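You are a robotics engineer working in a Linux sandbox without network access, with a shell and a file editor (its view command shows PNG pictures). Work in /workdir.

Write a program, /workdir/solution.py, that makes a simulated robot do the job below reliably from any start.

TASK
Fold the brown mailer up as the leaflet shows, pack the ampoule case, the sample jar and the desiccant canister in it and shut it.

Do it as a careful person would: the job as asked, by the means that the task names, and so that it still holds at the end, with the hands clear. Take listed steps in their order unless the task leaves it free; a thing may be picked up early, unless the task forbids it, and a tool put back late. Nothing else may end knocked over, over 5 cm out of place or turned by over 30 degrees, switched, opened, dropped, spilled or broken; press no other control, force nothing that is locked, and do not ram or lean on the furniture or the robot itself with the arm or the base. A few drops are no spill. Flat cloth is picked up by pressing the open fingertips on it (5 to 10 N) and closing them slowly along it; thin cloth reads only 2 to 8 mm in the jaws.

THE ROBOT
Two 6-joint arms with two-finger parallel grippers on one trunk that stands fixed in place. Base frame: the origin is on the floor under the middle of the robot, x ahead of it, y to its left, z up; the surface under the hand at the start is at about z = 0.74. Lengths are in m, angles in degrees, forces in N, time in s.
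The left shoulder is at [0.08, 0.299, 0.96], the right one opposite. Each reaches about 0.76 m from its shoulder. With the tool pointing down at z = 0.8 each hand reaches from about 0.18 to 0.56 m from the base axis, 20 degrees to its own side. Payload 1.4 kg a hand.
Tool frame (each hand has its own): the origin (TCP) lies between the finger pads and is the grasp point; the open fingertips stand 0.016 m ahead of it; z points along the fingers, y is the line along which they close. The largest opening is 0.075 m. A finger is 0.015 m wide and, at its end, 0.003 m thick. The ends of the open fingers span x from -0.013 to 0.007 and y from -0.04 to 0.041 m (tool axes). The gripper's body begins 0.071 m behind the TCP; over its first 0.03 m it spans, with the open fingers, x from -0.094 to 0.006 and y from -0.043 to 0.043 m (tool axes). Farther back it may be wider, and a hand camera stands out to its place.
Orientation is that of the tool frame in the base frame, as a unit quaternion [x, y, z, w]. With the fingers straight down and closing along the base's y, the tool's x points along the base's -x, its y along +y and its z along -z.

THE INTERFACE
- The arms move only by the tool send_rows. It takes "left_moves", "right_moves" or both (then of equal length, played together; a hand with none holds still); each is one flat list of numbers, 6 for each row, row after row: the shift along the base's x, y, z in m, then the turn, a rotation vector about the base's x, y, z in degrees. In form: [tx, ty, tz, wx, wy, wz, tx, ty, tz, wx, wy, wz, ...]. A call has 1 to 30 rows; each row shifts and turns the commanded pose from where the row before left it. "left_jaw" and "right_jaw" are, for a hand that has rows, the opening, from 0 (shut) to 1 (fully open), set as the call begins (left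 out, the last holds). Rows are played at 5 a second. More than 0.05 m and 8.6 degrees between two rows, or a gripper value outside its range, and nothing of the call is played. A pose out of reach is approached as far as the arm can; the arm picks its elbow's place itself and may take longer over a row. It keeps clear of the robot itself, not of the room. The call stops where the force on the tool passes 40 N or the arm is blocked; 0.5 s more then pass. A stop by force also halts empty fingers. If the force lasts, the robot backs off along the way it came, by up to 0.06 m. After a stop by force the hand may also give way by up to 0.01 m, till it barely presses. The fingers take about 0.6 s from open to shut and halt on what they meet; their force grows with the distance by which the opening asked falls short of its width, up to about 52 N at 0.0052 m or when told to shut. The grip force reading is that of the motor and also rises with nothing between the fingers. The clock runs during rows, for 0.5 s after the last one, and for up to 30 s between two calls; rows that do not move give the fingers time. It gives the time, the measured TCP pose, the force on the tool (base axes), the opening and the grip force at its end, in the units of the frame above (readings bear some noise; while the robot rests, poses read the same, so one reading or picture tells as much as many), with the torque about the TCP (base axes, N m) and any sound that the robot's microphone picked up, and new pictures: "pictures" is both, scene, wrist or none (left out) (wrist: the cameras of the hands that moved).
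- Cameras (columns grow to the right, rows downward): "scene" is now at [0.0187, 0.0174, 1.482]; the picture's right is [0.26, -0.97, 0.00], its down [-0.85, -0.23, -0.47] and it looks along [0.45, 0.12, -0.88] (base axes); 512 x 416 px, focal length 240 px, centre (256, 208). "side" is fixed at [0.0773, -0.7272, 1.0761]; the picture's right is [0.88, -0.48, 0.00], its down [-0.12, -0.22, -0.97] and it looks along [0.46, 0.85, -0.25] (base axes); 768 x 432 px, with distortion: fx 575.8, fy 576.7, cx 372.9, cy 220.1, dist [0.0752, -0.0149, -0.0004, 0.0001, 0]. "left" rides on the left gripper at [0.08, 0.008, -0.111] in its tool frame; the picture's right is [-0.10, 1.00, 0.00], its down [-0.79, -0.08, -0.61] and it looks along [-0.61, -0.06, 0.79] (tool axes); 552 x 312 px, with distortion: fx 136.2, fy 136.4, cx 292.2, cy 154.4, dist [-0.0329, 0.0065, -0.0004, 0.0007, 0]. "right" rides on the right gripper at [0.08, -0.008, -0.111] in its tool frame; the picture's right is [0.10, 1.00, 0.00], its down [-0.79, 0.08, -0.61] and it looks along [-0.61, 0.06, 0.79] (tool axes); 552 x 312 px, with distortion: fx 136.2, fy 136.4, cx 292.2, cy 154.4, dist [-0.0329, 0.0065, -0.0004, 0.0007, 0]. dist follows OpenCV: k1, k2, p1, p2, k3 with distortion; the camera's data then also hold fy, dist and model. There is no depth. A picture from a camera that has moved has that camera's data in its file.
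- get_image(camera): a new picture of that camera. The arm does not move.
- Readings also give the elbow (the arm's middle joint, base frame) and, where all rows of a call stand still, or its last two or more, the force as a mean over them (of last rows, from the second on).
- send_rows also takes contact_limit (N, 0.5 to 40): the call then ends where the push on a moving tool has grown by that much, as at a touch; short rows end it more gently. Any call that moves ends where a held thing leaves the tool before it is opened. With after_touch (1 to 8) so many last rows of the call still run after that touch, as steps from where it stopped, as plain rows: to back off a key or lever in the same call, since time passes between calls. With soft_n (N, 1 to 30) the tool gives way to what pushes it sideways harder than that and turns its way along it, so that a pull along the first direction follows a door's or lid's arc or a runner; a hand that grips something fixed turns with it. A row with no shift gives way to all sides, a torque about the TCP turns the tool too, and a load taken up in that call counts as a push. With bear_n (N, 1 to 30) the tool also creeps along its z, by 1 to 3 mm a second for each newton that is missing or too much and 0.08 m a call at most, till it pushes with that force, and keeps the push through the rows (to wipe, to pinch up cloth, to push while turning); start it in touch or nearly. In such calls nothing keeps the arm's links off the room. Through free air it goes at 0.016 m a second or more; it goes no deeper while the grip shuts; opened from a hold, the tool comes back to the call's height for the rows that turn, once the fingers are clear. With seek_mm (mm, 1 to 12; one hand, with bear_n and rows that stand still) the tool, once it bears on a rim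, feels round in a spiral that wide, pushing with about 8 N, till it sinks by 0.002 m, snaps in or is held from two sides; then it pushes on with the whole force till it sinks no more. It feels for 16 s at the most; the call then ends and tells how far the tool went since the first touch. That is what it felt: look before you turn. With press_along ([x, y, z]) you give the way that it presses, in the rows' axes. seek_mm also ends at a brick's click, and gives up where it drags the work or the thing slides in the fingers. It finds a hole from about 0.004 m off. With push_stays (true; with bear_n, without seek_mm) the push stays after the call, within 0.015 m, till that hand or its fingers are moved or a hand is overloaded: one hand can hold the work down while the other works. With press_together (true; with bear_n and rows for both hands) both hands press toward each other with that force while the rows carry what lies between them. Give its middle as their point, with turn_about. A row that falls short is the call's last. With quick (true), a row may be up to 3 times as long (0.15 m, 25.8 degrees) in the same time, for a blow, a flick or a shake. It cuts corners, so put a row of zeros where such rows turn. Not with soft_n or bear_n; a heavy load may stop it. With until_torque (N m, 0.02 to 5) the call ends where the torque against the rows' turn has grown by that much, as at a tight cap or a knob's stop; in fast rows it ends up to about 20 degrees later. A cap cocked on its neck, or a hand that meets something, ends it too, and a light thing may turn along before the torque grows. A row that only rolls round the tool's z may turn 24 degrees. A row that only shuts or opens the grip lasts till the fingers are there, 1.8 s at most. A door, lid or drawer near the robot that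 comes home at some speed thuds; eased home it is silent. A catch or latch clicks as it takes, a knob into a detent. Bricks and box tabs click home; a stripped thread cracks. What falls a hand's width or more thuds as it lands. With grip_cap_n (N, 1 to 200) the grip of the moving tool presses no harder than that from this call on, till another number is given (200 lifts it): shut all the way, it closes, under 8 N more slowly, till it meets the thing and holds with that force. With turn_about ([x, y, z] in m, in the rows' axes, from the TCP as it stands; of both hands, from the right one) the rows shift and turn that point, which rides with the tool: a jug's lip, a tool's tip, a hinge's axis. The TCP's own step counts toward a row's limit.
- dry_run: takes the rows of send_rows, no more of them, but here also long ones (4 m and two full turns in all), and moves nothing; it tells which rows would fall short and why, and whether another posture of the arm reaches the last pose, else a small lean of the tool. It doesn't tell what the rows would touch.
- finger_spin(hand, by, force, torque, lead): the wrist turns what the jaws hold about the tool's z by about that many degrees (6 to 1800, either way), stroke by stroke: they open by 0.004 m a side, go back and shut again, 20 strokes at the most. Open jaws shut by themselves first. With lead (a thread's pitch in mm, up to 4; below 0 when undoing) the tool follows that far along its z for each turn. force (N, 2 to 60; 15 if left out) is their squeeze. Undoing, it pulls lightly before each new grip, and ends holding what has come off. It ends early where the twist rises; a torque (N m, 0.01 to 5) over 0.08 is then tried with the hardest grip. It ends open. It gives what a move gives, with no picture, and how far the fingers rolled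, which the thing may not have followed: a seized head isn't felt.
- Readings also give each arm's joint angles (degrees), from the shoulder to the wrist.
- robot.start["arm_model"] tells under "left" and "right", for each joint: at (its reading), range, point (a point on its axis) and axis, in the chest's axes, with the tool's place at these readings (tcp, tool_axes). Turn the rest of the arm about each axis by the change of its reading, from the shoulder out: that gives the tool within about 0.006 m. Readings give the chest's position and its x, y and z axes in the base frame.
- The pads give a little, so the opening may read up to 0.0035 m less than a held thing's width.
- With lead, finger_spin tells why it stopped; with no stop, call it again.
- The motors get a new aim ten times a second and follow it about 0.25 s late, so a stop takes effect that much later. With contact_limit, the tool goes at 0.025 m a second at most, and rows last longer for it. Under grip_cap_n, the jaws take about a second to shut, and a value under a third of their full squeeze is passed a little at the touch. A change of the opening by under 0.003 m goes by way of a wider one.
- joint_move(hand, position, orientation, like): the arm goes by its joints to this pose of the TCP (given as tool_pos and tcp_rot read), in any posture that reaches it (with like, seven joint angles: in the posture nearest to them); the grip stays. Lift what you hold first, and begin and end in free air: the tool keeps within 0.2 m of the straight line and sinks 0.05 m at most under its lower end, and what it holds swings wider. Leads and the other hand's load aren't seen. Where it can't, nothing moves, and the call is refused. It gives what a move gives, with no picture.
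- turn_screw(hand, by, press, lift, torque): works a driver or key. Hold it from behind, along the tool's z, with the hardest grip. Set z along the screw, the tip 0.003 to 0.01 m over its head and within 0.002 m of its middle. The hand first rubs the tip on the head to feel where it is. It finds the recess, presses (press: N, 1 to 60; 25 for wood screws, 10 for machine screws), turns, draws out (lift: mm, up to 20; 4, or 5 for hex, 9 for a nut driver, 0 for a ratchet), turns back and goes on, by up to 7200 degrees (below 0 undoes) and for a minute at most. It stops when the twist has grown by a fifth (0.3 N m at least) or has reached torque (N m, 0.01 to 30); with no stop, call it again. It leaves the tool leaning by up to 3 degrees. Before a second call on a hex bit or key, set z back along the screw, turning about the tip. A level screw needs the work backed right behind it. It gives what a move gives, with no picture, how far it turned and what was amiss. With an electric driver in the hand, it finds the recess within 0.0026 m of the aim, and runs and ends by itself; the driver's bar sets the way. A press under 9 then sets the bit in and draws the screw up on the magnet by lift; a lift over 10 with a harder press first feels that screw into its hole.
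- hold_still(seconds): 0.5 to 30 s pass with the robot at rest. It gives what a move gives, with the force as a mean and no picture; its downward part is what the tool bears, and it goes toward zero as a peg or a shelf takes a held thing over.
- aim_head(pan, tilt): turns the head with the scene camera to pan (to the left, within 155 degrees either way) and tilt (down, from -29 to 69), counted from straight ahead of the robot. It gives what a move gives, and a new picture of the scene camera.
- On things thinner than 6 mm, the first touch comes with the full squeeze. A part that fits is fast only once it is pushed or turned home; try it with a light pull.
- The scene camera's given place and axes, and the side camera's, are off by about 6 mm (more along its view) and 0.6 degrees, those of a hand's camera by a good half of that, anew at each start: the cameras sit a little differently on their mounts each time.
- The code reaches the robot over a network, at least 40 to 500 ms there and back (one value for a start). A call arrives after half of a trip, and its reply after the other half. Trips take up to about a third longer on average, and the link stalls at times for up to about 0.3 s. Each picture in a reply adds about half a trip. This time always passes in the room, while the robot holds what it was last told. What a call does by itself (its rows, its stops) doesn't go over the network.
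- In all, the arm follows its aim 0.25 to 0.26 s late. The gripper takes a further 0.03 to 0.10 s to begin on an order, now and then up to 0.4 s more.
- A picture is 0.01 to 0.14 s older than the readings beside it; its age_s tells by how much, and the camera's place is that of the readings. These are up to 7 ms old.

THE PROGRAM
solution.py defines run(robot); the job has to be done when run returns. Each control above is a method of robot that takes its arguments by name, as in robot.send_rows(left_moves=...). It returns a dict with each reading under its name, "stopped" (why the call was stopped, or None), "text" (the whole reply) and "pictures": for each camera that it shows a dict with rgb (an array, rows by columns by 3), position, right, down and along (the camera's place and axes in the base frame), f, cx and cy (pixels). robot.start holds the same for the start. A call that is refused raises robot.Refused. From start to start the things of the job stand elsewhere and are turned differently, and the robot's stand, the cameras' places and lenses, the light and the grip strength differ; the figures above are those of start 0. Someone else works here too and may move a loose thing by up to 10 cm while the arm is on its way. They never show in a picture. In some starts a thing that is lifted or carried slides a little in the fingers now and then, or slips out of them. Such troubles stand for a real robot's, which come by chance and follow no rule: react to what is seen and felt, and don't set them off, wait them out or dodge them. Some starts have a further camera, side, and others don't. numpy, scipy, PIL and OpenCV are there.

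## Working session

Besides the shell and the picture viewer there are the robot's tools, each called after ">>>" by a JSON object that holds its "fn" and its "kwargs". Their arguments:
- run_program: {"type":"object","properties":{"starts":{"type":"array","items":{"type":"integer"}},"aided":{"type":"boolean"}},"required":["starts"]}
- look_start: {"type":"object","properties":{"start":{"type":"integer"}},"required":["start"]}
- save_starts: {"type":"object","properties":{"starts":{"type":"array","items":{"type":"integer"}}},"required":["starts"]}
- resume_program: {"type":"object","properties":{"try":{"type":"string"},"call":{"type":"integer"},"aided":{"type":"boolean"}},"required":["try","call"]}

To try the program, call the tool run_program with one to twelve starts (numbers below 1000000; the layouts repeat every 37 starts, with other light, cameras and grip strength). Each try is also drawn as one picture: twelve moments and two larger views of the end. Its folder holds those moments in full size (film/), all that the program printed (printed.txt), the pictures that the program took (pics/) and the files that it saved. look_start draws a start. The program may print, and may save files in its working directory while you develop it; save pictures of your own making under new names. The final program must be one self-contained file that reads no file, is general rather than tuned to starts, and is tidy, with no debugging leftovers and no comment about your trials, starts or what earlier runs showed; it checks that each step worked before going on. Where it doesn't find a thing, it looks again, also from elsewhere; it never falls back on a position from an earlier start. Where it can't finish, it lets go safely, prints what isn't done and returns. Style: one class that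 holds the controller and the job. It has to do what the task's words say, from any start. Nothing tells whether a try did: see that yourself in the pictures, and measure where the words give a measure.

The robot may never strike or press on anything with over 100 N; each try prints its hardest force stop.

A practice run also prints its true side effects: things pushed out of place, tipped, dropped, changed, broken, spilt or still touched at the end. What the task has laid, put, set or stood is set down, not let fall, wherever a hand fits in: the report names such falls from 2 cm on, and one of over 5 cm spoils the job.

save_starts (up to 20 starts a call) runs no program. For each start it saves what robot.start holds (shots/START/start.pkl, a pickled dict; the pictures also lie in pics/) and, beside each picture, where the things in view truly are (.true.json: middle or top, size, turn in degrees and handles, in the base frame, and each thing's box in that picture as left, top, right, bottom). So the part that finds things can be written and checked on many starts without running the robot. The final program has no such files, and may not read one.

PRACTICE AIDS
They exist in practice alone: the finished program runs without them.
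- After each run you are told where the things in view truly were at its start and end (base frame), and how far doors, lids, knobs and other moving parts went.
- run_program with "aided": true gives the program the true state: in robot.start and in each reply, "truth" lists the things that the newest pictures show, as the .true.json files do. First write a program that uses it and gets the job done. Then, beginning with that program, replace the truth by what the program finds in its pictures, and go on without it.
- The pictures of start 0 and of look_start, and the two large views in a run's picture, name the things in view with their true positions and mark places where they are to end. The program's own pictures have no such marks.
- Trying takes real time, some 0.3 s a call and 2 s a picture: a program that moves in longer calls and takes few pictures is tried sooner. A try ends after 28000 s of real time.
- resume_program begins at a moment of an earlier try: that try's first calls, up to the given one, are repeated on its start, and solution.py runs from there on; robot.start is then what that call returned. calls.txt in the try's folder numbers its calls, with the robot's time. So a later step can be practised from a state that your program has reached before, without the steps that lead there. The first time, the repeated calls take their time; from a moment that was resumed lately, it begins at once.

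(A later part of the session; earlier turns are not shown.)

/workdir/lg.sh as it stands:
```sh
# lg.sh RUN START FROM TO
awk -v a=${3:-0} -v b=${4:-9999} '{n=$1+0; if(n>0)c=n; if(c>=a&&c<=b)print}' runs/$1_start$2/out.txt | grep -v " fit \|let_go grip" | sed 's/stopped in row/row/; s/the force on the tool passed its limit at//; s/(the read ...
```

```bash
cd /workdir; W=170 sh lg.sh 063 23 6 | grep -v "set_down [LR]\|overfold\|lift_end"
```

```text
6 find case s0.95 396,-283,37 err -6,2,-1
6 find canister s0.96 699,102,7 err -9,1
6 find jar s0.76 665,235,33 err -11,-3
6 SEE 419,13,-143 err -4,2,0 s:283/284/285 l:233/233/235 r:216/222/240 1.3s 
PLACES [444 -20 172] [446 -35 -90]
== stage 1 call 6 t=22
-- setting the ampoule case aside call 6 t=22 cpu=9
8 find case r0.95 396,-282,39 err -6,3,1
9 take R 198,222,6 e1,-1,0 F0,0,0 g58 
10 take grip 29.3 cas=399,-282,9,39/0
11 set_down/fly R 338,340,30 e0,0,-1 F0,0,1 g29 cas=357,-470,34,-59/1
14 set_down grip 46.2 cas=357,-472,9,-60/0
16 find case s0.61 l0.05 r0.97 355,-469,-60 err -2,3,0
-- setting the desiccant canister aside call 16 t=48 cpu=12
18 find canister l0.84 702,104,-23 err -6,3
19 take L -283,100,11 e0,0,2 F-1,1,-1 g58 
20 take grip 29.0 can=707,98,8,-58/0
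21 set_down/fly L -252,-95,37 e0,0,3 F-1,1,-1 g29 can=569,236,39,-48/0
24 set_down grip 45.9 can=567,236,8,-48/0
26 find canister s-0.02 l0.85 r0.91 556,240,58 err -11,4
27 SEE 417,14,-143 err -6,3,0 s:269/270/285 l:210/218/280 r:211/215/283 2.2s 
== stage 2 call 27 t=79
-- laying out the blank call 27 t=79 cpu=17
29 drag L 1,-82,2 e1,-2,-1 F0,0,-4 R 98,176,5 e-2,1,2 F0,0,-6 
30 drag L -52,-18,4 e5,-5,0 F-3,3,-6 R 186,96,4 e-7,-1,1 F1,-2,-5 M=449,-18,-176/0
31 drag L -54,-16,4 e4,-3,0 F-4,3,-6 R 187,96,4 e-6,-1,1 F2,-2,-5 M=451,-19,-177/0
32 drag L -62,-9,4 e-4,5,0 F-3,2,-5 R 187,96,4 e-6,-1,1 F3,-2,-5 M=453,-21,-178/0
33 drag L -62,-7,4 e-4,6,0 F-2,1,-5 R 187,97,4 e-6,-1,1 F4,-2,-5 
34 drag L -57,-14,47 e1,-1,-2 F0,0,0 R 192,98,48 e-1,0,0 F0,0,-1 
35 SEARCH 445,-15,-176
35 SEE 448,-18,-178 err -5,3,0 s:285/287/289 l:208/212/279 r:172/175/280 2.8s 
-- laying out the blank call 35 t=102 cpu=22
37 drag L 71,-81,2 e1,-1,-1 F0,0,-4 R -1,245,5 e-1,0,2 F0,0,-6 
38 drag L 60,-92,3 e1,-3,0 F-3,-1,-5 R 44,243,5 e-4,-1,2 F3,0,-6 M=447,-23,175/0
39 drag L 59,-88,49 e-1,1,1 F0,0,0 R 48,245,50 e1,2,2 F0,0,-1 M=446,-23,175/0
40 SEE 443,-19,175 err -3,4,0 s:287/289/291 l:210/211/279 r:171/175/282 0.8s 
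== stage 3 call 40 t=118
-- the front wall call 40 t=118 cpu=23
42 under_lid/press L 31,-71,4 e1,1,-1 F0,0,-20 
49 under_lid R 31,252,5 e1,2,-1 F0,-1,-1 
50 crease_front R 28,21,260 e-2,1,1 F0,-2,0 back=13 front=49 lid=38 Rout=3 tuck=2 M=448,-4,175/49
51 crease_front R 30,282,58 e0,1,2 F0,-1,-1 back=0 front=13 Lout=3 lid=18 tuck=1 M=446,-22,175/13
52 crease_front/release L 33,-72,36 e3,0,2 F0,0,-2 back=-1 front=16 Lout=0 lid=15 Rout=0 M=446,-23,175/0
53 SEE 442,-19,175 err -4,4,0 front=13(16) lid=15(15) back=-0(-1) Lfe=1(0) Rfe=2(0) s:288/289/290 l:181/199/281 r:169/172/272 2.1s 
-- the front wall call 53 t=155 cpu=26
55 fold_front/press R 30,17,5 e0,1,0 F0,-1,-21 back=0
56 fold_front L 34,-101,8 e4,-2,-4 F0,1,0 front=18
67 fold_front L 31,-85,77 e1,0,-3 F0,-1,1 
69 SEE 441,-21,175 err -4,3,0 front=95(96) lid=15(15) back=-0(0) Lfe=-43(-44) Rfe=-44(-44) s:327/332/334 l:210/212/322 r:140/148/287 1.9s 
-- the back wall call 69 t=200 cpu=28
71 STOP under_lid/press row 7 (left hand):  40 N 
71 under_lid/press L 31,-22,3 e1,0,0 F0,0,0 front=92 M=445,-23,175/0
!! Setback with the back wall: row 7 (left hand):  40 N 
72 let_go L 31,-22,3 e0,0,0 F0,0,0 R 30,285,49 e0,0,0 F0,0,0 
78 settle l -1,0,-1 r 0,0,0 
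81 SEE 442,-18,175 err -3,5,0 back=0(-0) lid=14(15) tuck=1(1) front=91(92) Lbe=-4 Rbe=0 s:293/302/305 l:192/193/323 r:159/163/285 2.0s 
-- the back wall call 81 t=220 cpu=30
83 under_lid/press L 30,-22,3 e0,0,0 F0,0,-14 
84 under_lid R 31,250,4 e1,0,-2 F0,0,0 
85 fold_back R 28,52,196 e-2,1,-3 F1,-1,1 back=58 lid=44 tuck=3
86 fold_back R 30,227,57 e0,-1,-3 F1,1,1 back=23 lid=20 tuck=1
87 fold_back R 32,100,14 e2,2,-4 F0,0,0 back=33 lid=25 M=445,-22,175/0
99 fold_back R 30,291,61 e0,1,1 F0,-1,-1 back=90
101 SEE 441,-18,175 err -4,4,0 back=90(90) lid=-47(-48) tuck=-2(-1) front=90(92) Lbe=-52(-44) Rbe=-45 s:274/280/283 l:203/206/341 r:75/77/259 2.1s 
== stage 4 call 101 t=276
-- turning the mailer call 101 t=276 cpu=33
103 carry/fly R 62,-55,83 e0,-1,1 F0,0,0 g30 back=83 Lbe=-43 lid=-54 Rbe=-43 tuck=-2 M=551,230,142/1 jar=677,239,12,166/0 can=603,279,8,-10/0
104 carry R 62,-53,38 e0,0,0 F0,1,1 g30 back=82 lid=-55 M=577,246,141/17 jar=681,243,12,171/0 can=613,289,8,-2/0
105 carry/pinch grip 0.2 Lbe=-42 lid=-53 M=577,247,141/14
!! Setback with turning the mailer: the fingers did not meet the card
106 let_go L 140,-299,324 e1,0,2 F-1,0,-1 R 63,-54,33 e0,-1,-1 F0,0,1 back=81 M=578,248,141/15
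109 let_go/release R 64,-51,103 e1,2,-1 F0,0,0 lid=-52 M=578,248,141/12
110 SEARCH 505,270,112
110 SEE 519,284,119 err -59,36,-22 s:25/55/317! l:2/12/129! r:0/0/295! 1.6s 
-- turning the mailer call 110 t=300 cpu=35
112 carry/fly L 64,-52,83 e2,2,0 F0,1,1 g30 Lfe=-41
113 carry L 63,-55,41 e1,-1,3 F0,0,-1 g30 lid=-50 Rfe=-40 M=560,232,128/0 can=618,281,8,0/0
114 carry/pinch grip 2.2 front=90 Rfe=-10 M=567,233,128/0 can=619,282,8,1/0
115    heard: crash, thud
115 carry L -182,257,38 e-1,2,1 F0,0,0 g2 Lfe=-38 Rbe=-38 Rfe=-16 Rout=1 M=478,96,-105/0 jar=-4666,6082,-60728,67/0 can=918,-60,-732,139/0
116 carry grip 30.1 Rfe=-24 M=478,96,-104/0
118 SEARCH 480,100,-103
118 SEE 475,99,-104 err -3,3,0 s:228/283/341 l:164/193/337 r:67/89/287 1.4s 
-- turning the mailer call 118 t=326 cpu=38
121 carry L -35,-55,38 e0,-1,0 F0,0,0 g30 
122 carry/pinch grip 2.6 Lbe=-41 M=478,95,-105/0
123 carry L 115,-56,38 e-1,-1,0 F0,1,-1 g3 Lbe=-39 M=449,-39,-91/0
124 carry grip 29.4 M=448,-39,-91/0
126 SEE 445,-35,-90 err -3,4,1 s:245/304/331 l:119/167/324 r:117/164/313 0.8s 
!! The mailer is folded, packed and shut.
END call 127 t=352 cpu=39 
```

```bash
cd /workdir; ls runs/063_start0/film runs/063_start0/pics | tail -42 | tr '\n' ' '; python - <<'E'
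import cv2,glob
F=sorted(glob.glob('runs/063_start0/film/*'))
print([(f,cv2.imread(f).shape) for f in F[-3:]])
E
```

```text
020_left.json 020_left.png 020_right.json 020_right.png 020_scene.json 020_scene.png 032_left.json 032_left.png 032_right.json 032_right.png 032_scene.json 032_scene.png 040_left.json 040_left.png 040_right.json 040_right.png 040_scene.json 040_scene.png 047_left.json 047_left.png 047_right.json 047_right.png 047_scene.json 047_scene.png 060_left.json 060_left.png 060_right.json 060_right.png 060_scene.json 060_scene.png 080_left.json 080_left.png 080_right.json 080_right.png 080_scene.json 080_scene.png 089_left.json 089_left.png 089_right.json 089_right.png 089_scene.json 089_scene.png [('runs/063_start0/film/09_154s.png', (400, 640, 3)), ('runs/063_start0/film/10_178s.png', (400, 640, 3)), ('runs/063_start0/film/11_197s.png', (400, 640, 3))]
```

View /workdir/runs/063_start0/film.png

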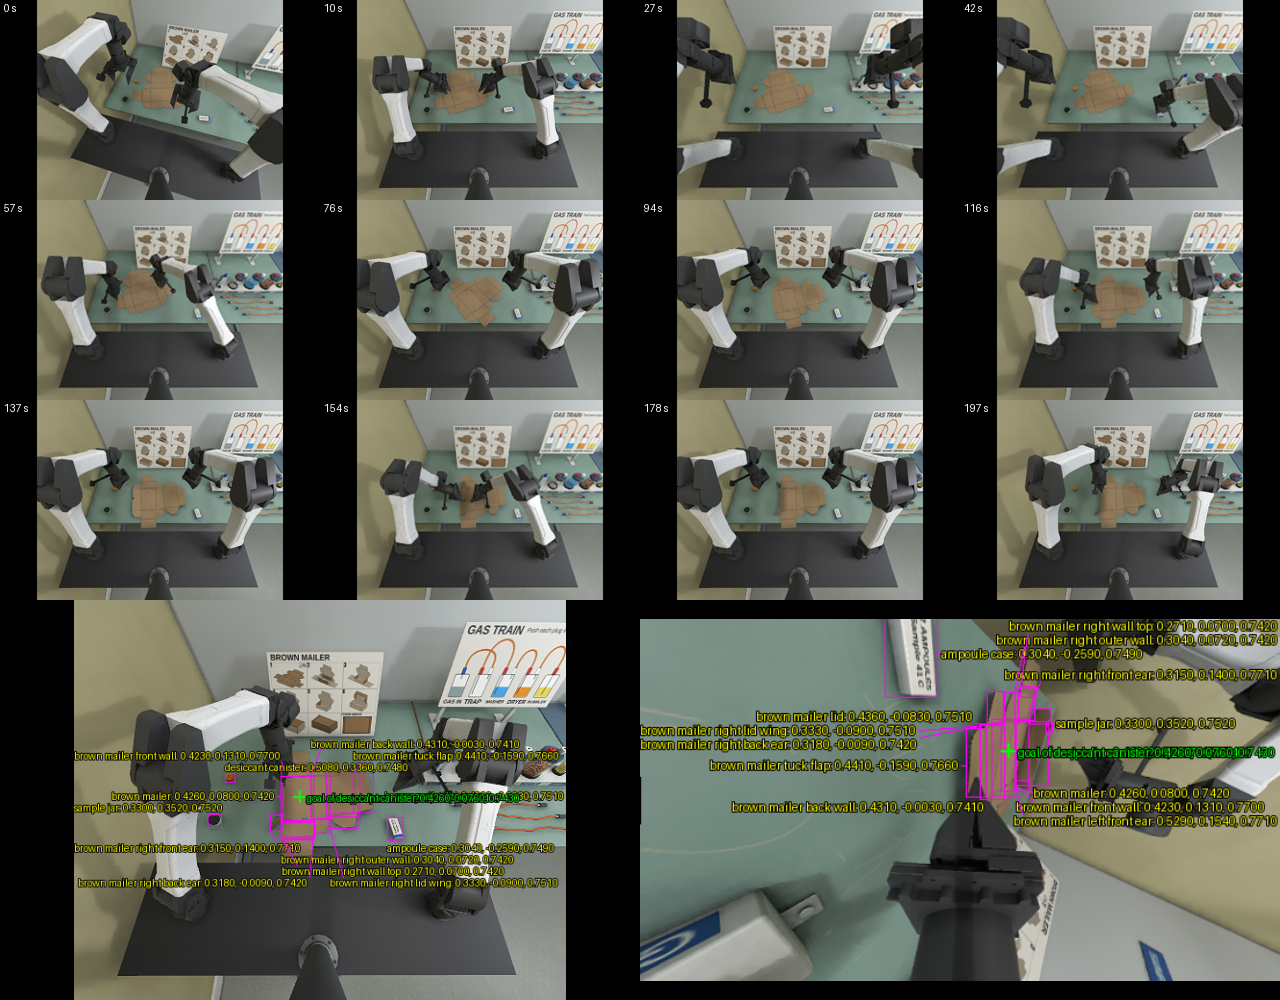

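```bash
cd /workdir && ls && wc -l p?.py && cat mk.sh exp.py solution.py lg.sh ed.py
```

```text
__pycache__
box.py
cal.pkl
col.py
core.py
dev.py
ears.py
ed.py
exp.py
expA.py
fit0.py
geo.py
id1.py
id2.py
id3.py
job.py
kin.py
lab.py
lg.sh
mk.sh
mock.py
mont.py
mont2.py
old
out.txt
p0.py
p1.py
p2.py
p3.py
p4.py
p5.py
p6.py
pics
plot.py
runs
s1.pkl
s2.pkl
s3.pkl
s4.pkl
shots
solution.py
st
start0
steps.py
t1.py
t10.py
t11.py
t12.py
t2.py
t3.py
t4.py
t5.py
t6.py
t7.py
t8.py
t9.py
tr.py
v
  303 p0.py
  280 p1.py
  110 p2.py
   79 p3.py
  229 p4.py
  246 p5.py
  495 p6.py
 1742 total
cd /workdir; cat p0.py p1.py p2.py p3.py p4.py p5.py p6.py > job.py
from dev import *
STATE=None
class Exp(Dev):
    only=(0,1,2,3,4)
import os,sys; os.environ['OMP_NUM_THREADS']=os.environ['OPENBLAS_NUM_THREADS']='1'; sys.path.insert(0,'/workdir')
import traceback
import dev,exp
def run(robot):
    P=exp.Exp(robot,exp.STATE)
    try: P.work()
    except dev.Stop: pass
    except Exception: P.say(traceback.format_exc()[-900:])
    P.done()
# lg.sh RUN START FROM TO
awk -v a=${3:-0} -v b=${4:-9999} '{n=$1+0; if(n>0)c=n; if(c>=a&&c<=b)print}' runs/$1_start$2/out.txt | grep -v " fit \|let_go grip" | sed 's/stopped in row/row/; s/the force on the tool passed its limit at//; s/(the readings are from after the stop)//; s/; the commanded pose is now.*//' | cut -c1-${W:-200}
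def sub(f,a,b,n=1):
    s=open(f).read(); assert s.count(a)>=1,(f,a); assert n==0 or s.count(a)==1,('many',f,a); open(f,'w').write(s.replace(a,b))
def between(f,a,b,new):
    s=open(f).read(); i=s.index(a); j=s.index(b,i) if b else len(s); open(f,'w').write(s[:i]+new+s[j:])
```

```bash
cd /workdir && cat p0.py p1.py
```

```text
"""Fold a roll-end mailer, pack it and shut it.  Lengths are in mm, angles in degrees, forces in N."""
import itertools
import re

import cv2
import numpy as np
from scipy.ndimage import map_coordinates
from scipy.spatial.distance import cdist
from scipy.spatial.transform import Rotation

inv, norm = np.linalg.inv, np.linalg.norm
TABLE = 740.0
FREE = np.zeros(3)                                            # no force

# ---------------------------------------------------------------- geometry


def rot(vector):
    return cv2.Rodrigues(np.radians(np.asarray(vector, float)))[0]


def rotvec(matrix):
    return Rotation.from_matrix(matrix[:3, :3]).as_rotvec(degrees=True)


def pose(position=(0, 0, 0), matrix=np.eye(3)):
    out = np.eye(4)
    out[:3, :3], out[:3, 3] = matrix, position
    return out


def nudge(six):
    return pose(six[:3], rot(six[3:]))


def about(point, vector):
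    matrix = rot(vector)
    return pose(point - matrix @ point, matrix)


def apply(frame, points):
    return np.asarray(points, float) @ frame[:3, :3].T + frame[:3, 3]


def shifted(frame, shift):
    return pose(frame[:3, 3] + shift, frame[:3, :3])


def on_table(place):
    """The frame at (x, y, yaw)."""
    return pose((place[0], place[1], TABLE), rot((0, 0, place[2])))


def way(frame, force=(0, 0, 0)):
    """A frame as a waypoint."""
    return frame[:3, 3], frame[:3, :3], force


def blend(a, b, t):
    return pose(a[:3, 3] + t * (b[:3, 3] - a[:3, 3]), rot(t * rotvec(b @ inv(a))) @ a[:3, :3])


def wrap(angle):
    return (angle + 180) % 360 - 180


def cosd(angle):
    return np.cos(np.radians(angle))


def sind(angle):
    return np.sin(np.radians(angle))


def atand(y, x):
    return np.degrees(np.arctan2(y, x))


def ramp(value, low, high):
    return np.clip((value - low) / (high - low), 0, 1)


def attitude(heading, pitch=0, lean=0):
    """Hand whose camera looks along heading; pitch swings its tip ahead, lean swings it to the left."""
    return rot((0, 0, heading)) @ rot((lean, 0, 0)) @ rot((0, 180 - pitch, 0))


def project(picture, points):
    """Pixels of points given in the camera's frame."""
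    depth = np.maximum(points[..., 2], 1e-3)
    a, b = points[..., 0] / depth, points[..., 1] / depth
    if 'dist' in picture:
        k1, k2, p1, p2, k3 = picture['dist']
        r = np.minimum(a * a + b * b, 8)
        s = 1 + r * (k1 + r * (k2 + r * k3))
        a, b = a * s + 2 * p1 * a * b + p2 * (r + 2 * a * a), b * s + p1 * (r + 2 * b * b) + 2 * p2 * a * b
    return np.stack([picture['f'] * a + picture['cx'], picture.get('fy', picture['f']) * b + picture['cy']], -1)


def sample(image, pixels, outside=np.nan):
    return map_coordinates(image, [pixels[..., 1], pixels[..., 0]], order=1, cval=outside)


# ---------------------------------------------------------------- the arms

HANDS = ('left', 'right')
SIDE, OTHER = {'left': 1, 'right': -1}, {'left': 'right', 'right': 'left'}
TIP = pose((1, -0.7, 16))                                     # middle of the fingertips in the tool frame
UPPER, FORE, FORE_BEND = 264.0, np.hypot(245, 60), atand(60, 245)
STIFFNESS = np.radians([80, 70, 80, 16, 16, 10]) * 1000       # N mm per degree
FRICTION = np.array([0.3, 0.72, 0.52, 0.48, 0.52, 0.45])      # degrees by which each joint trails
FLEX = 0.09                                                   # give of the links, as a share of the joints'
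LOWEST, HIGHEST = np.array([-148, -88, 2, -88, 2, -118]), np.array([173, 118, 175, 88, 178, 118])
# A finger's outline as its camera sees it: height along the tool, thickness, slanted edge.
FINGER = np.array([[12, 6, 0, -6, -12, -20, -28, -36, -44],
                   [3.22, 4.19, 5.25, 6.31, 7.55, 10.74, 14.08, 17.43, 20.77],
                   [-7.28, -12.69, -17.86, -21.71, -25.56, -30.65, -35.86, -41.87, -47.39]]).T
# Points on the outline of the shut fingers, from their tips.
SHUT = np.array([(x, s * np.interp(-z, -FINGER[:, 0], FINGER[:, 1]), z - 16) for z in range(16, -45, -2) for s in (1, -1)
                 for x in (5, np.interp(-z, -FINGER[:, 0], FINGER[:, 2]) - 1)])


def forward(hand, angles):
    """Tool pose, and a point on and the direction of each joint's axis."""
    s = SIDE[hand]
    points = np.array([[60, 300 * s, 920], [80, 300 * s, 960], [80, 300 * s, 1224], [325, 300 * s, 1284],
                       [399, 300 * s, 1284], [399, 300 * s, 1284]], float)
    axes = np.array([[0, 0, -s], [0, 1, 0], [0, 1, 0], [0, 1, 0], [0, 0, s], [-s, 0, 0]], float)
    frame = np.eye(4)
    for i, angle in enumerate(angles - np.array([0, 0, 90, 0, 90, 0])):
        step = about(points[i], axes[i] * angle)
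        points[i], axes[i] = apply(frame, points[i]), frame[:3, :3] @ axes[i]
        frame = frame @ step
    return frame @ pose((565.4, 300 * s, 1240), rot((0, 90, 0))), points, axes


def inverse(hand, tool):
    """Joint angles for a tool pose, and how much reach is left."""
    s, x, z = SIDE[hand], tool[:3, 0], tool[:3, 2]
    wrist = tool[:3, 3] - 166.4 * z - 44 * x - (60, 300 * s, 960)
    azimuth = atand(wrist[1], wrist[0])
    out, across = np.array([cosd(azimuth), sind(azimuth), 0]), np.array([-sind(azimuth), cosd(azimuth), 0])
    link = z - across * (z @ across)
    link /= norm(link)
    down = np.cross(across, link)
    r, h = (wrist - 74 * link) @ out - 20, (wrist - 74 * link)[2]
    span = min(np.hypot(r, h), UPPER + FORE - 4)
    rise = atand(h, r) + np.degrees(np.arccos(np.clip((UPPER ** 2 + span ** 2 - FORE ** 2) / (2 * UPPER * span), -1, 1)))
    q2 = 90 - rise
    q3 = 90 + FORE_BEND - q2 - atand(h - UPPER * sind(rise), r - UPPER * cosd(rise))
    q4 = wrap(90 - atand(link[2], link @ out) - q2 - q3)
    q5 = 90 + s * np.degrees(np.arcsin(z @ across))
    q6 = -s * atand(np.cross(down, x) @ z, down @ x)
    return np.array([-s * azimuth, q2, q3, q4, q5, q6]), UPPER + FORE - np.hypot(r, h)


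def arm_spheres(hand, angles, gap=0):
    """Centres and radii of spheres that cover the hand and the arm."""
    def chain(a, b, count):
        return list(np.linspace(a, b, count))

    tool, joints, _ = forward(hand, angles)
    parts = chain((-44, 0, -112, 35), (-44, 0, -200, 35), 4) + chain((0, 0, -125, 10), (60, 8 * SIDE[hand], -122, 10), 4)
    for s in (1, -1):
        parts += chain((0, s * (gap / 2 + 1), 10, 7), (-22, s * (gap / 2 + 8), -52, 24), 5)
        parts += chain((-14, 26 * s, -88, 22), (-76, 26 * s, -88, 22), 3)
    parts = np.array(parts + [(88, 8 * SIDE[hand], -121, 20)])
    parts[:, :3] = apply(tool, parts[:, :3])
    links = chain(joints[4], joints[3], 3) + chain(joints[3], joints[2], 6) + chain(joints[2], joints[1], 6)
    return np.vstack([parts, np.c_[links, [40] * len(links)]])


def stretch(hand, places):
    """How far places lie from the upright axis of an arm's shoulder."""
    return np.hypot(places[..., 0] - 60, places[..., 1] - 300 * SIDE[hand])


def bearing(hand, place):
    return atand(place[1] - 300 * SIDE[hand], place[0] - 60)


def apart(a, b):
    """The room between two sets of spheres."""
    return (cdist(a[:, :3], b[:, :3]) - a[:, 3:] - b[:, 3]).min()


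# The plate on which the arms stand.
PLATE_MIDDLE, PLATE_HALF = np.array([45, 0, 817]), np.array([122, 425, 30])

# ---------------------------------------------------------------- the mailer
# Its frame: origin under the middle of the floor, u along its length, v toward the lid, z up.

CARD = 3.0
MIDDLE = np.array([0, 55, 0])                                 # of the flat blank
SPOTS = [(0, -80), (0, 245)] + [(s * u, v) for s in (1, -1) for u, v in   # where it may be pressed
                                ((185, 0), (122, 0), (70, -80), (55, 20), (112, 80), (50, 140), (100, 175), (50, 238))]
LINE = 30                                                     # the u at which the front and back walls are worked
SPRING = 1.15                                                 # N mm that each mm of a crease bears


def make_panels():
    """name: (parent, point on its crease, crease direction, anticlockwise outline) in the flat blank."""
    def both(half):
        return half + [(-u, v) for u, v in half[::-1] if u]

    panels = {'floor': (None, None, None, both([(93.3, -54), (93.3, 54)])),
              'front': ('floor', (0, -54), (-1, 0), both([(0, -101.5), (7, -104.4), (10, -111.3), (90, -111.3), (90, -54)])),
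              'back': ('floor', (0, 54), (1, 0), both([(90, 54), (90, 112.2)])),
              'lid': ('back', (0, 112.2), (1, 0), both([(82, 112.2), (82, 216.8)])),
              'tuck': ('lid', (0, 216.8), (1, 0), both([(77, 216.8), (77, 250), (72, 262.5), (59, 268)]))}
    ear = [(90, 56.5), (135, 57), (138, 60), (138, 94), (118, 108.5), (90, 109.5)]
    wing = [(82, 113), (96, 118), (110, 130), (121, 146), (130, 165), (130, 193), (82, 209)]
    inner = [(158, -51), (213.5, -48.5), (213.5, -38), (216.5, -36), (216.5, -20), (213.5, -18)]
    for hand, s in (('left', -1), ('right', 1)):
        for name, parent, outline in (
                ('front ear', 'front', [(u, -v) for u, v in ear[:1] + ear[:0:-1]]), ('back ear', 'back', ear),
                ('wing', 'lid', wing), ('outer', 'floor', [(93.3, -56), (151.3, -54.5), (151.3, 54.5), (93.3, 56)]),
                ('rim', hand + ' outer', [(151.3, -51.5), (158, -51), (158, 51), (151.3, 51.5)]),
                ('inner', hand + ' rim', inner + [(u, -v) for u, v in inner[::-1]])):
            panels[hand + ' ' + name] = (parent, (s * outline[0][0], 0), (0, -s), [(s * u, v) for u, v in outline[::s]])
    return panels


PANELS = make_panels()
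NAMES = list(PANELS)


def radius_of(name, points):
    """How far points of the flat blank lie from a panel's crease."""
    _, point, (a, b), _ = PANELS[name]
    return (np.asarray(points) - point) @ (-b, a)


LENGTH = {name: np.ptp(np.array(outline)[abs(radius_of(name, outline)) < 0.1] @ axis)
          for name, (parent, _, axis, outline) in PANELS.items() if parent}


def make_blank():
    """A map of which panel lies where, points along the panels' edges, and which creases carry which panel."""
    chart = np.full((800, 900), -1, np.int16)
    edges, carried = [], np.eye(len(NAMES), dtype=bool)
    for k, (parent, _, _, outline) in enumerate(PANELS.values()):
        outline = np.array(outline, float)
        cv2.fillPoly(chart, [np.round((outline + (225, 120)) * 2).astype(np.int32)], k)
        if parent:
            carried[k] |= carried[NAMES.index(parent)]
        for a, b in zip(outline, np.roll(outline, -1, 0)):
            length = norm(b - a)
            along = (b - a) / length
            edges += [[k, *(a + t * along), along[1], -along[0]]
                      for t in np.linspace(2.5, length - 2.5, max(int(length / 5), 1)) if length > 6]
    return chart, np.array(edges), carried


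CHART, EDGES, CARRIED = make_blank()
CORNERS = np.array([(u, v, CARD / 2, 1) for _, _, _, outline in PANELS.values() for u, v in outline])
CORNER_PANEL = np.array([k for k, (_, _, _, outline) in enumerate(PANELS.values()) for _ in outline])


def panel_frames(box, angles):
    """Where each panel's part of the flat blank has gone."""
    frames = [box]
    for (parent, point, axis, _), angle in zip(list(PANELS.values())[1:], angles):
        frames.append(frames[NAMES.index(parent)] @ about(np.r_[point, CARD / 2], np.r_[axis, 0] * angle))
    return np.array(frames)


def panel_at(points):
    """The number of the panel at each of these points of the flat blank, or -1."""
    cell = np.clip(np.round((points[..., :2] + (225, 120)) * 2), 0, (899, 799)).astype(int)
    return CHART[cell[..., 1], cell[..., 0]]


def hinge_at(point, outward, rising=(0, 0, 1)):
    """A frame on a crease: x runs out along the unfolded panel, y the way it is folded."""
    return pose(point, np.array([outward, rising, np.cross(outward, rising)], float).T)


def around(hinge, angle, radius, matrix, back=0, push=0, grip=0):
    """A waypoint behind a panel at that angle, pushing it on, and toward its crease with grip."""
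    frame = hinge @ pose(matrix=rot((0, 0, angle)))
    return apply(frame, (radius, -back, 0)), matrix, frame[:3, :3] @ (-grip, push, 0)


def leaning(lean):
    """A hand beside the mailer that lies across; its fingers lean toward the front wall."""
    return attitude(180, 0, lean)


def on_line(v, z, lean):
    return (LINE, v, z), leaning(lean)


def first_hit(frames, eye, points):
    """For rays from the eye through points: where they first meet card, as a share of the way to the point."""
    best = np.full(len(points), np.inf)
    for k, frame in enumerate(inv(frames)):
        a, ray = apply(frame, eye), (points - eye) @ frame[:3, :3].T
        t = (CARD / 2 - a[2]) / np.where(abs(ray[:, 2]) < 1e-6, 1e-6, ray[:, 2])
        best = np.where((panel_at(a + t[:, None] * ray) == k) & (t > 0), np.minimum(best, t), best)
    return best


# ---------------------------------------------------------------- the things to pack
# Length, width, the height at which it is looked for, and its place in the mailer.

THINGS = {'ampoule case': (70, 30, 16, (40, 0)), 'desiccant canister': (30, 30, 11, (-10, -20)),
          'sample jar': (37, 37, 21, (-37, 16))}
LIKELY, SURE = 0.55, 0.75                                     # scores of a match
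PITCH, PITCHES = 12, (12, 0, 25, 35, 43, 49, -12, -25)        # of the hand that packs, and of one that sets aside


def holding(pitch):
    """The fingertips that hold a thing, in the frame of the spot on which it stands."""
    return pose((pitch / 6 - 4, 0, 4 + 7 * abs(sind(pitch))), attitude(0, pitch))


def standing(tip):
    """The place of the thing that these fingertips hold."""
    return np.r_[apply(tip, (-4, 0, -8))[:2], atand(-tip[1, 0], -tip[0, 0])]


def hovering(tip):
    """From where the hand's camera sees the spot of these fingertips past the fingers."""
    return tip @ pose((-24, 0, -64))


# ---------------------------------------------------------------- what is estimated
# Per arm: joint offsets, base, tool and camera mount; the head camera; one picture's own error; the mailer.

ARM = {'left': slice(0, 24), 'right': slice(24, 48)}
HEAD, SHOT, BOX, CREASES = slice(48, 54), slice(54, 60), slice(60, 63), slice(63, 62 + len(NAMES))
INDEX = {name: CREASES.start + k for k, name in enumerate(NAMES[1:])}
ARM_MEAN = [0, 0.5, 0.8, 0, 0, 0] + [0, 0, 0, 0, -0.9, 0] + [0, 0, -2, 0, 0, 0] + [0] * 6
ARM_SPREAD = [0.4, 0.5, 0.5, 2, 1.6, 1.6] + [10, 3, 3, 0.4, 0.4, 0.4] + [1, 1, 1, 0.3, 0.3, 1] + [2.5, 2.5, 5] + [0.25] * 3
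SHOT_SPREAD = [0.7] * 3 + [0.2] * 3
CAMERAS = ('scene',) + HANDS
# Postures in which the arms get to know themselves: aside, height, heading, pitch, lean and gap.
POSTURES = ((130, 130, 0, 10, 10, 75), (110, 65, 0, 0, 42, 40), (170, 70, 60, 20, 0, 20))
# Places from which the hands look for a thing that the head does not see: x, y and heading.
OUTLOOKS = ((330, 170, 100), (330, 200, 0), (400, 280, 10), (330, 150, -40))
# The part of the bench that is mapped: its middle, half its size, and the size of a cell.
BENCH = ((480, 0), (360, 680), 4)


def cells(middle, half, size):
    """The points of a level grid."""
    axes = [m + size * np.arange(-int(h / size), int(h / size) + 1) for m, h in zip(middle, half)]
    return np.stack(np.meshgrid(*axes, indexing='ij'), -1).astype(float)


def patch(u0, u1, v0, v1):
    """Points all over a level rectangle."""
    return np.array([(u, v, 0) for u in np.linspace(u0, u1, 9) for v in np.linspace(v0, v1, 9)])


def signed_distance(taken):
    """How far each cell of the bench lies outside the taken ones."""
    return BENCH[2] * (cv2.distanceTransform(1 - taken, cv2.DIST_L2, 5) - cv2.distanceTransform(taken, cv2.DIST_L2, 5))


def brownness(tone):
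    """1 for card, -1 for what is not, 0 for what is hidden, too dark to tell or may lie on card."""
    red, yellow, light = np.moveaxis(tone, -1, 0)
    card = np.minimum(ramp(red, 0.12, 0.3), ramp(yellow, -0.04, 0.12))
    return np.nan_to_num((2 * card - 1) * np.maximum(ramp(light, -1.0, -0.6), ramp(card, 0.7, 1) * ramp(light, -1.6, -1.3))
                         * (1 - ramp(yellow, 0.55, 0.7)))


class Packer:
    def __init__(self, robot):
        self.robot, self.now = robot, robot.start
        self.x = np.r_[ARM_MEAN, ARM_MEAN, np.zeros(CREASES.stop - 48)]
        self.cov = np.diag(np.r_[ARM_SPREAD, ARM_SPREAD, [5] * 3, [0.5] * 3, SHOT_SPREAD, 8, 8, 2,
                                 [0.3] * len(INDEX)] ** 2)
        self.mount = {h: inv(self.read(h)) @ self.stated(self.now['pictures'][h]) for h in HANDS}
        self.sent, self.aim, self.angles, self.slack = {}, {}, {}, {}
        self.jaw = {hand: 75 for hand in HANDS}
        self.adrift = set()                                   # hands whose last command the robot changed
        self.clicks = 0
        self.things, self.put, self.locked = {}, {}, set()
        self.room = self.footing = self.spare = None          # charts of the bench
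        self.across = self.straight = None                    # the two places at which the mailer is worked on
        for hand in HANDS:
            self.restart(hand)

    # ------------------------------------------------------------ readings and estimates

    def read(self, hand):
        return pose(1000 * np.array(self.now[hand + '_tool_pos']),
                    Rotation.from_quat(self.now[hand + '_tcp_rot']).as_matrix())

    def gap(self, hand):
        return 1000 * self.now[hand + '_finger_gap']

    @staticmethod
    def stated(picture):
        axes = np.array([picture[k] for k in ('right', 'down', 'along')]).T
        return pose(1000 * np.array(picture['position']), Rotation.from_matrix(axes).as_matrix())

    def arm_errors(self, hand, x):
        e, base = x[ARM[hand]], np.array([60, 300 * SIDE[hand], 920])
        return e[:6], pose(e[6:9]) @ about(base, e[9:12]), nudge(e[12:18]), nudge(e[18:])

    def tool(self, hand, angles, x):
        offsets, base, tool, _ = self.arm_errors(hand, x)
        return base @ forward(hand, angles + offsets)[0] @ tool

    def tip(self, hand):
        """Where the fingertips really are."""
        return self.tool(hand, inverse(hand, self.read(hand))[0] - FLEX * self.strain(hand), self.x) @ TIP

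    def strain(self, hand):
        """How far a load holds each joint back from its command."""
        return inverse(hand, self.sent[hand])[0] - self.slack[hand] - inverse(hand, self.read(hand))[0]

    @staticmethod
    def levers(hand, angles):
        tool, points, axes = forward(hand, angles)
        return np.cross(axes, (tool @ TIP)[:3, 3] - points)

    def effort(self, hand):
        """The force with which the fingertips push, in the mailer's frame."""
        levers = self.levers(hand, inverse(hand, self.read(hand))[0]) / (STIFFNESS * FRICTION)[:, None]
        return np.linalg.lstsq(levers, self.strain(hand) / FRICTION, rcond=None)[0] @ self.box()[:3, :3]

    def where(self, hand, frame=np.eye(4)):
        """The fingertips in a frame that is given in the mailer's."""
        return (inv(self.box() @ frame) @ self.tip(hand))[:3, 3]

    def motor_angles(self, hand, tip):
        offsets, base, tool, _ = self.arm_errors(hand, self.x)
        angles, reach = inverse(hand, inv(base) @ tip @ inv(tool @ TIP))
        return angles - offsets, reach

    def spheres(self, hand, tip, gap=0):
        return arm_spheres(hand, inverse(hand, tip @ inv(TIP))[0], gap)

    def box(self, x=None):
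        return on_table((self.x if x is None else x)[BOX])

    def crease(self, name):
        return self.x[INDEX[name]]

    def assume(self, part, mean, spread):
        """Forget what was known of a part of the estimate and start it anew."""
        if isinstance(part, str):
            part = slice(INDEX[part], INDEX[part] + 1)
        self.x[part] = mean
        self.cov[part, :] = self.cov[:, part] = 0
        self.cov[part, part] = np.diag(np.broadcast_to(np.square(spread), self.x[part].shape))

    def assume_at(self, box):
        self.assume(BOX, (box[0, 3], box[1, 3], atand(box[1, 0], box[0, 0])), (5, 5, 3))

    # ------------------------------------------------------------ pictures

    def shoot(self, camera):
        """A picture, its colours relative to the bench's, and the readings that go with it."""
        if camera not in self.now['pictures']:
            self.now['pictures'].update(self.robot.get_image(camera=camera)['pictures'])
        picture = self.now['pictures'][camera]
        rgb = cv2.GaussianBlur(picture['rgb'].astype(np.float32), (5, 5), 0.6)
        red, green, blue = np.moveaxis(np.log(rgb + 4), -1, 0)
        tone = np.dstack([red - green, green - blue, green])
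        lit = tone[(tone[..., 2] > 4.1) & (tone[..., 1] > -0.1)]
        tone -= np.median(lit[lit[:, 0] < np.percentile(lit[:, 0], 5) + 0.07], 0)
        return dict(picture, name=camera, tone=tone, brown=rgb[..., 0] - rgb[..., 1], light=rgb.mean(2),
                    angles=inverse(camera, self.read(camera))[0] if camera in HANDS else None,
                    robot=np.vstack([self.spheres(h, self.tip(h), self.gap(h)) for h in HANDS]))

    def camera(self, picture, x=None):
        x, name = self.x if x is None else x, picture['name']
        if name not in HANDS:
            return self.stated(picture) @ nudge(x[HEAD]) @ nudge(x[SHOT])
        return (self.tool(name, picture['angles'], x) @ TIP @ nudge(x[SHOT]) @ inv(TIP)
                @ self.mount[name] @ nudge(x[ARM[name]][18:]))

    def from_above(self, picture, grid, height=0):
        """The picture's colours on a level grid; nan where the robot is in the way."""
        camera = self.camera(picture)
        eye, points = camera[:3, 3], np.dstack([grid, np.full(grid.shape[:2], TABLE + height)])
        local = apply(inv(camera), points)
        pixels = np.where(local[..., 2:] > 0.3 * norm(local, axis=2)[..., None], project(picture, local), -9)
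        tone = cv2.remap(picture['tone'], pixels.astype(np.float32), None, cv2.INTER_LINEAR, borderValue=[np.nan] * 3)
        rays = points[::3, ::3] - eye
        centres, radii = picture['robot'][:, :3] - eye, picture['robot'][:, 3] + 12 * (picture['name'] == 'scene')
        around_eye = norm(centres, axis=1) < 45
        limits = np.sqrt((centres[~around_eye] ** 2).sum(1) - radii[~around_eye] ** 2)
        hidden = ((rays / norm(rays, axis=2)[..., None]) @ centres[~around_eye].T > limits).any(2)
        for level in (PLATE_MIDDLE[2] + PLATE_HALF[2], PLATE_MIDDLE[2] - PLATE_HALF[2]):
            crossing = eye + rays * ((level - eye[2]) / rays[..., 2:])
            hidden |= (abs(crossing - PLATE_MIDDLE) < PLATE_HALF + 5).all(2)
        tone[cv2.resize(hidden.astype(np.float32), grid.shape[1::-1]) > 0.3] = np.nan
        return tone

    # ------------------------------------------------------------ finding the mailer by its area

    def view(self, picture, grid):
        """What is needed to compare the mailer's model with a picture."""
        tone = self.from_above(picture, grid)
        brown = brownness(tone)
        weight = ramp(brown, 0.3, 0.9)
        shade = np.nan_to_num(tone[..., 2])
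        return dict(eye=self.camera(picture)[:3, 3], grid=grid, brown=brown, weight=weight,
                    shade=weight * (shade - np.average(shade, weights=weight + 1e-9)))

    @staticmethod
    def paint(view, frames):
        """Which panel each cell of a view should show, counted from 1."""
        eye, grid = view['eye'], view['grid']
        labels = np.zeros(grid.shape[:2], np.uint8)
        corners = np.einsum('nij,nj->ni', frames[CORNER_PANEL, :3], CORNERS)
        flat = eye[:2] + (corners - eye)[:, :2] * ((eye[2] - TABLE) / np.maximum(eye[2] - corners[:, 2:], 15))
        flat = np.round((flat - grid[0, 0])[:, ::-1] * 16 / (grid[1, 0, 0] - grid[0, 0, 0])).astype(np.int32)
        middles = np.array([np.bincount(CORNER_PANEL, c) for c in corners.T]).T / np.bincount(CORNER_PANEL)[:, None]
        for k in np.argsort(middles[:, 2] - 0.2 * norm((middles - eye)[:, :2], axis=1)):
            cv2.fillPoly(labels, [flat[CORNER_PANEL == k]], int(k) + 1, shift=4)
        return labels

    def match(self, views, x):
        """How well the model covers just the card, with each panel evenly shaded."""
        frames, score = panel_frames(self.box(x), x[CREASES]), 0
        for view in views:
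            labels = self.paint(view, frames)
            inside = labels > 0
            count, shade = (np.bincount(labels[inside], view[key][inside], 1) for key in ('weight', 'shade'))
            score += view['brown'][inside].sum() + 6 * (shade ** 2 / (count + 20)).sum()
        return score

    def agreement(self, view):
        """The share of the model's area that the picture confirms."""
        brown = view['brown'][self.paint(view, panel_frames(self.box(), self.x[CREASES])) > 0]
        return brown.clip(0).sum() / (abs(brown).sum() + 50)

    def scan(self, views, x, ranges):
        """Improve the estimate one number at a time, each within its range; gives the score and the estimate."""
        x = x.copy()
        for share in (1, 1, 0.25):
            for i, (low, high) in ranges.items():
                span = share * (high - low)
                values = np.linspace(max(low, x[i] - span), min(high, x[i] + span), int(np.clip(span / 7, 6, 16)))
                values = np.r_[x[i], values]
                scores = [self.match(views, np.r_[x[:i], value, x[i + 1:]]) for value in values]
                x[i] = values[np.argmax(scores)]
        return max(scores), x

    def search(self, picture, turn=180):
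        """Look for the mailer, in the shape that it is believed to have, all over the bench."""
        view = self.view(picture, cells((420, 60), (560, 640), 5))
        x, best = self.x.copy(), (-np.inf, None)
        for yaw in self.x[BOX][2] + np.arange(-turn, turn, 5):
            x[BOX] = 420, 60, yaw
            shape = self.paint(view, panel_frames(self.box(x), x[CREASES]))[56:-56, 72:-72] > 0
            scores = cv2.matchTemplate(view['brown'].astype(np.float32), shape.astype(np.float32), cv2.TM_CCORR)
            i, j = np.unravel_index(scores.argmax(), scores.shape)
            best = max(best, (scores[i, j], (420 + 5 * (i - 56), 60 + 5 * (j - 72), wrap(yaw))))
        self.x[BOX] = best[1]

    def inspect(self, doubts=(), guesses=({},), cameras=CAMERAS, spread=4):
        """Find the mailer anew, and the creases in doubt, each within its range, from the best of some guesses."""
        pictures, doubts = [self.shoot(camera) for camera in cameras], dict(doubts)
        for last in (False, True):
            grid = cells(apply(self.box(), MIDDLE)[:2], (300, 300), 2.5)
            views = [self.view(picture, grid) for picture in pictures]
            ranges = {i: (self.x[i] - d, self.x[i] + d) for i, d in zip(np.r_[BOX], (14, 14, 7))}
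            ranges.update({INDEX[name]: limits for name, limits in doubts.items()})
            starts = [self.x.copy() for _ in guesses]
            for x, guess in zip(starts, guesses):
                x[[INDEX[name] for name in guess]] = list(guess.values())
            self.x = max((self.scan(views, x, ranges) for x in starts), key=lambda found: found[0])[1]
            at_limit = any(min(self.x[i] - ranges[i][0], ranges[i][1] - self.x[i]) < 0.5 for i in np.r_[BOX])
            if self.agreement(views[0]) > 0.85 and (last or not at_limit):
                break
            if last:
                raise RuntimeError('the mailer is not seen as expected')
            self.search(pictures[0])
        self.assume(BOX, self.x[BOX], (spread, spread, 1.5))
        for name in doubts:
            self.assume(name, self.crease(name), 3)
        for picture in pictures:
            self.fit_card(picture)
```

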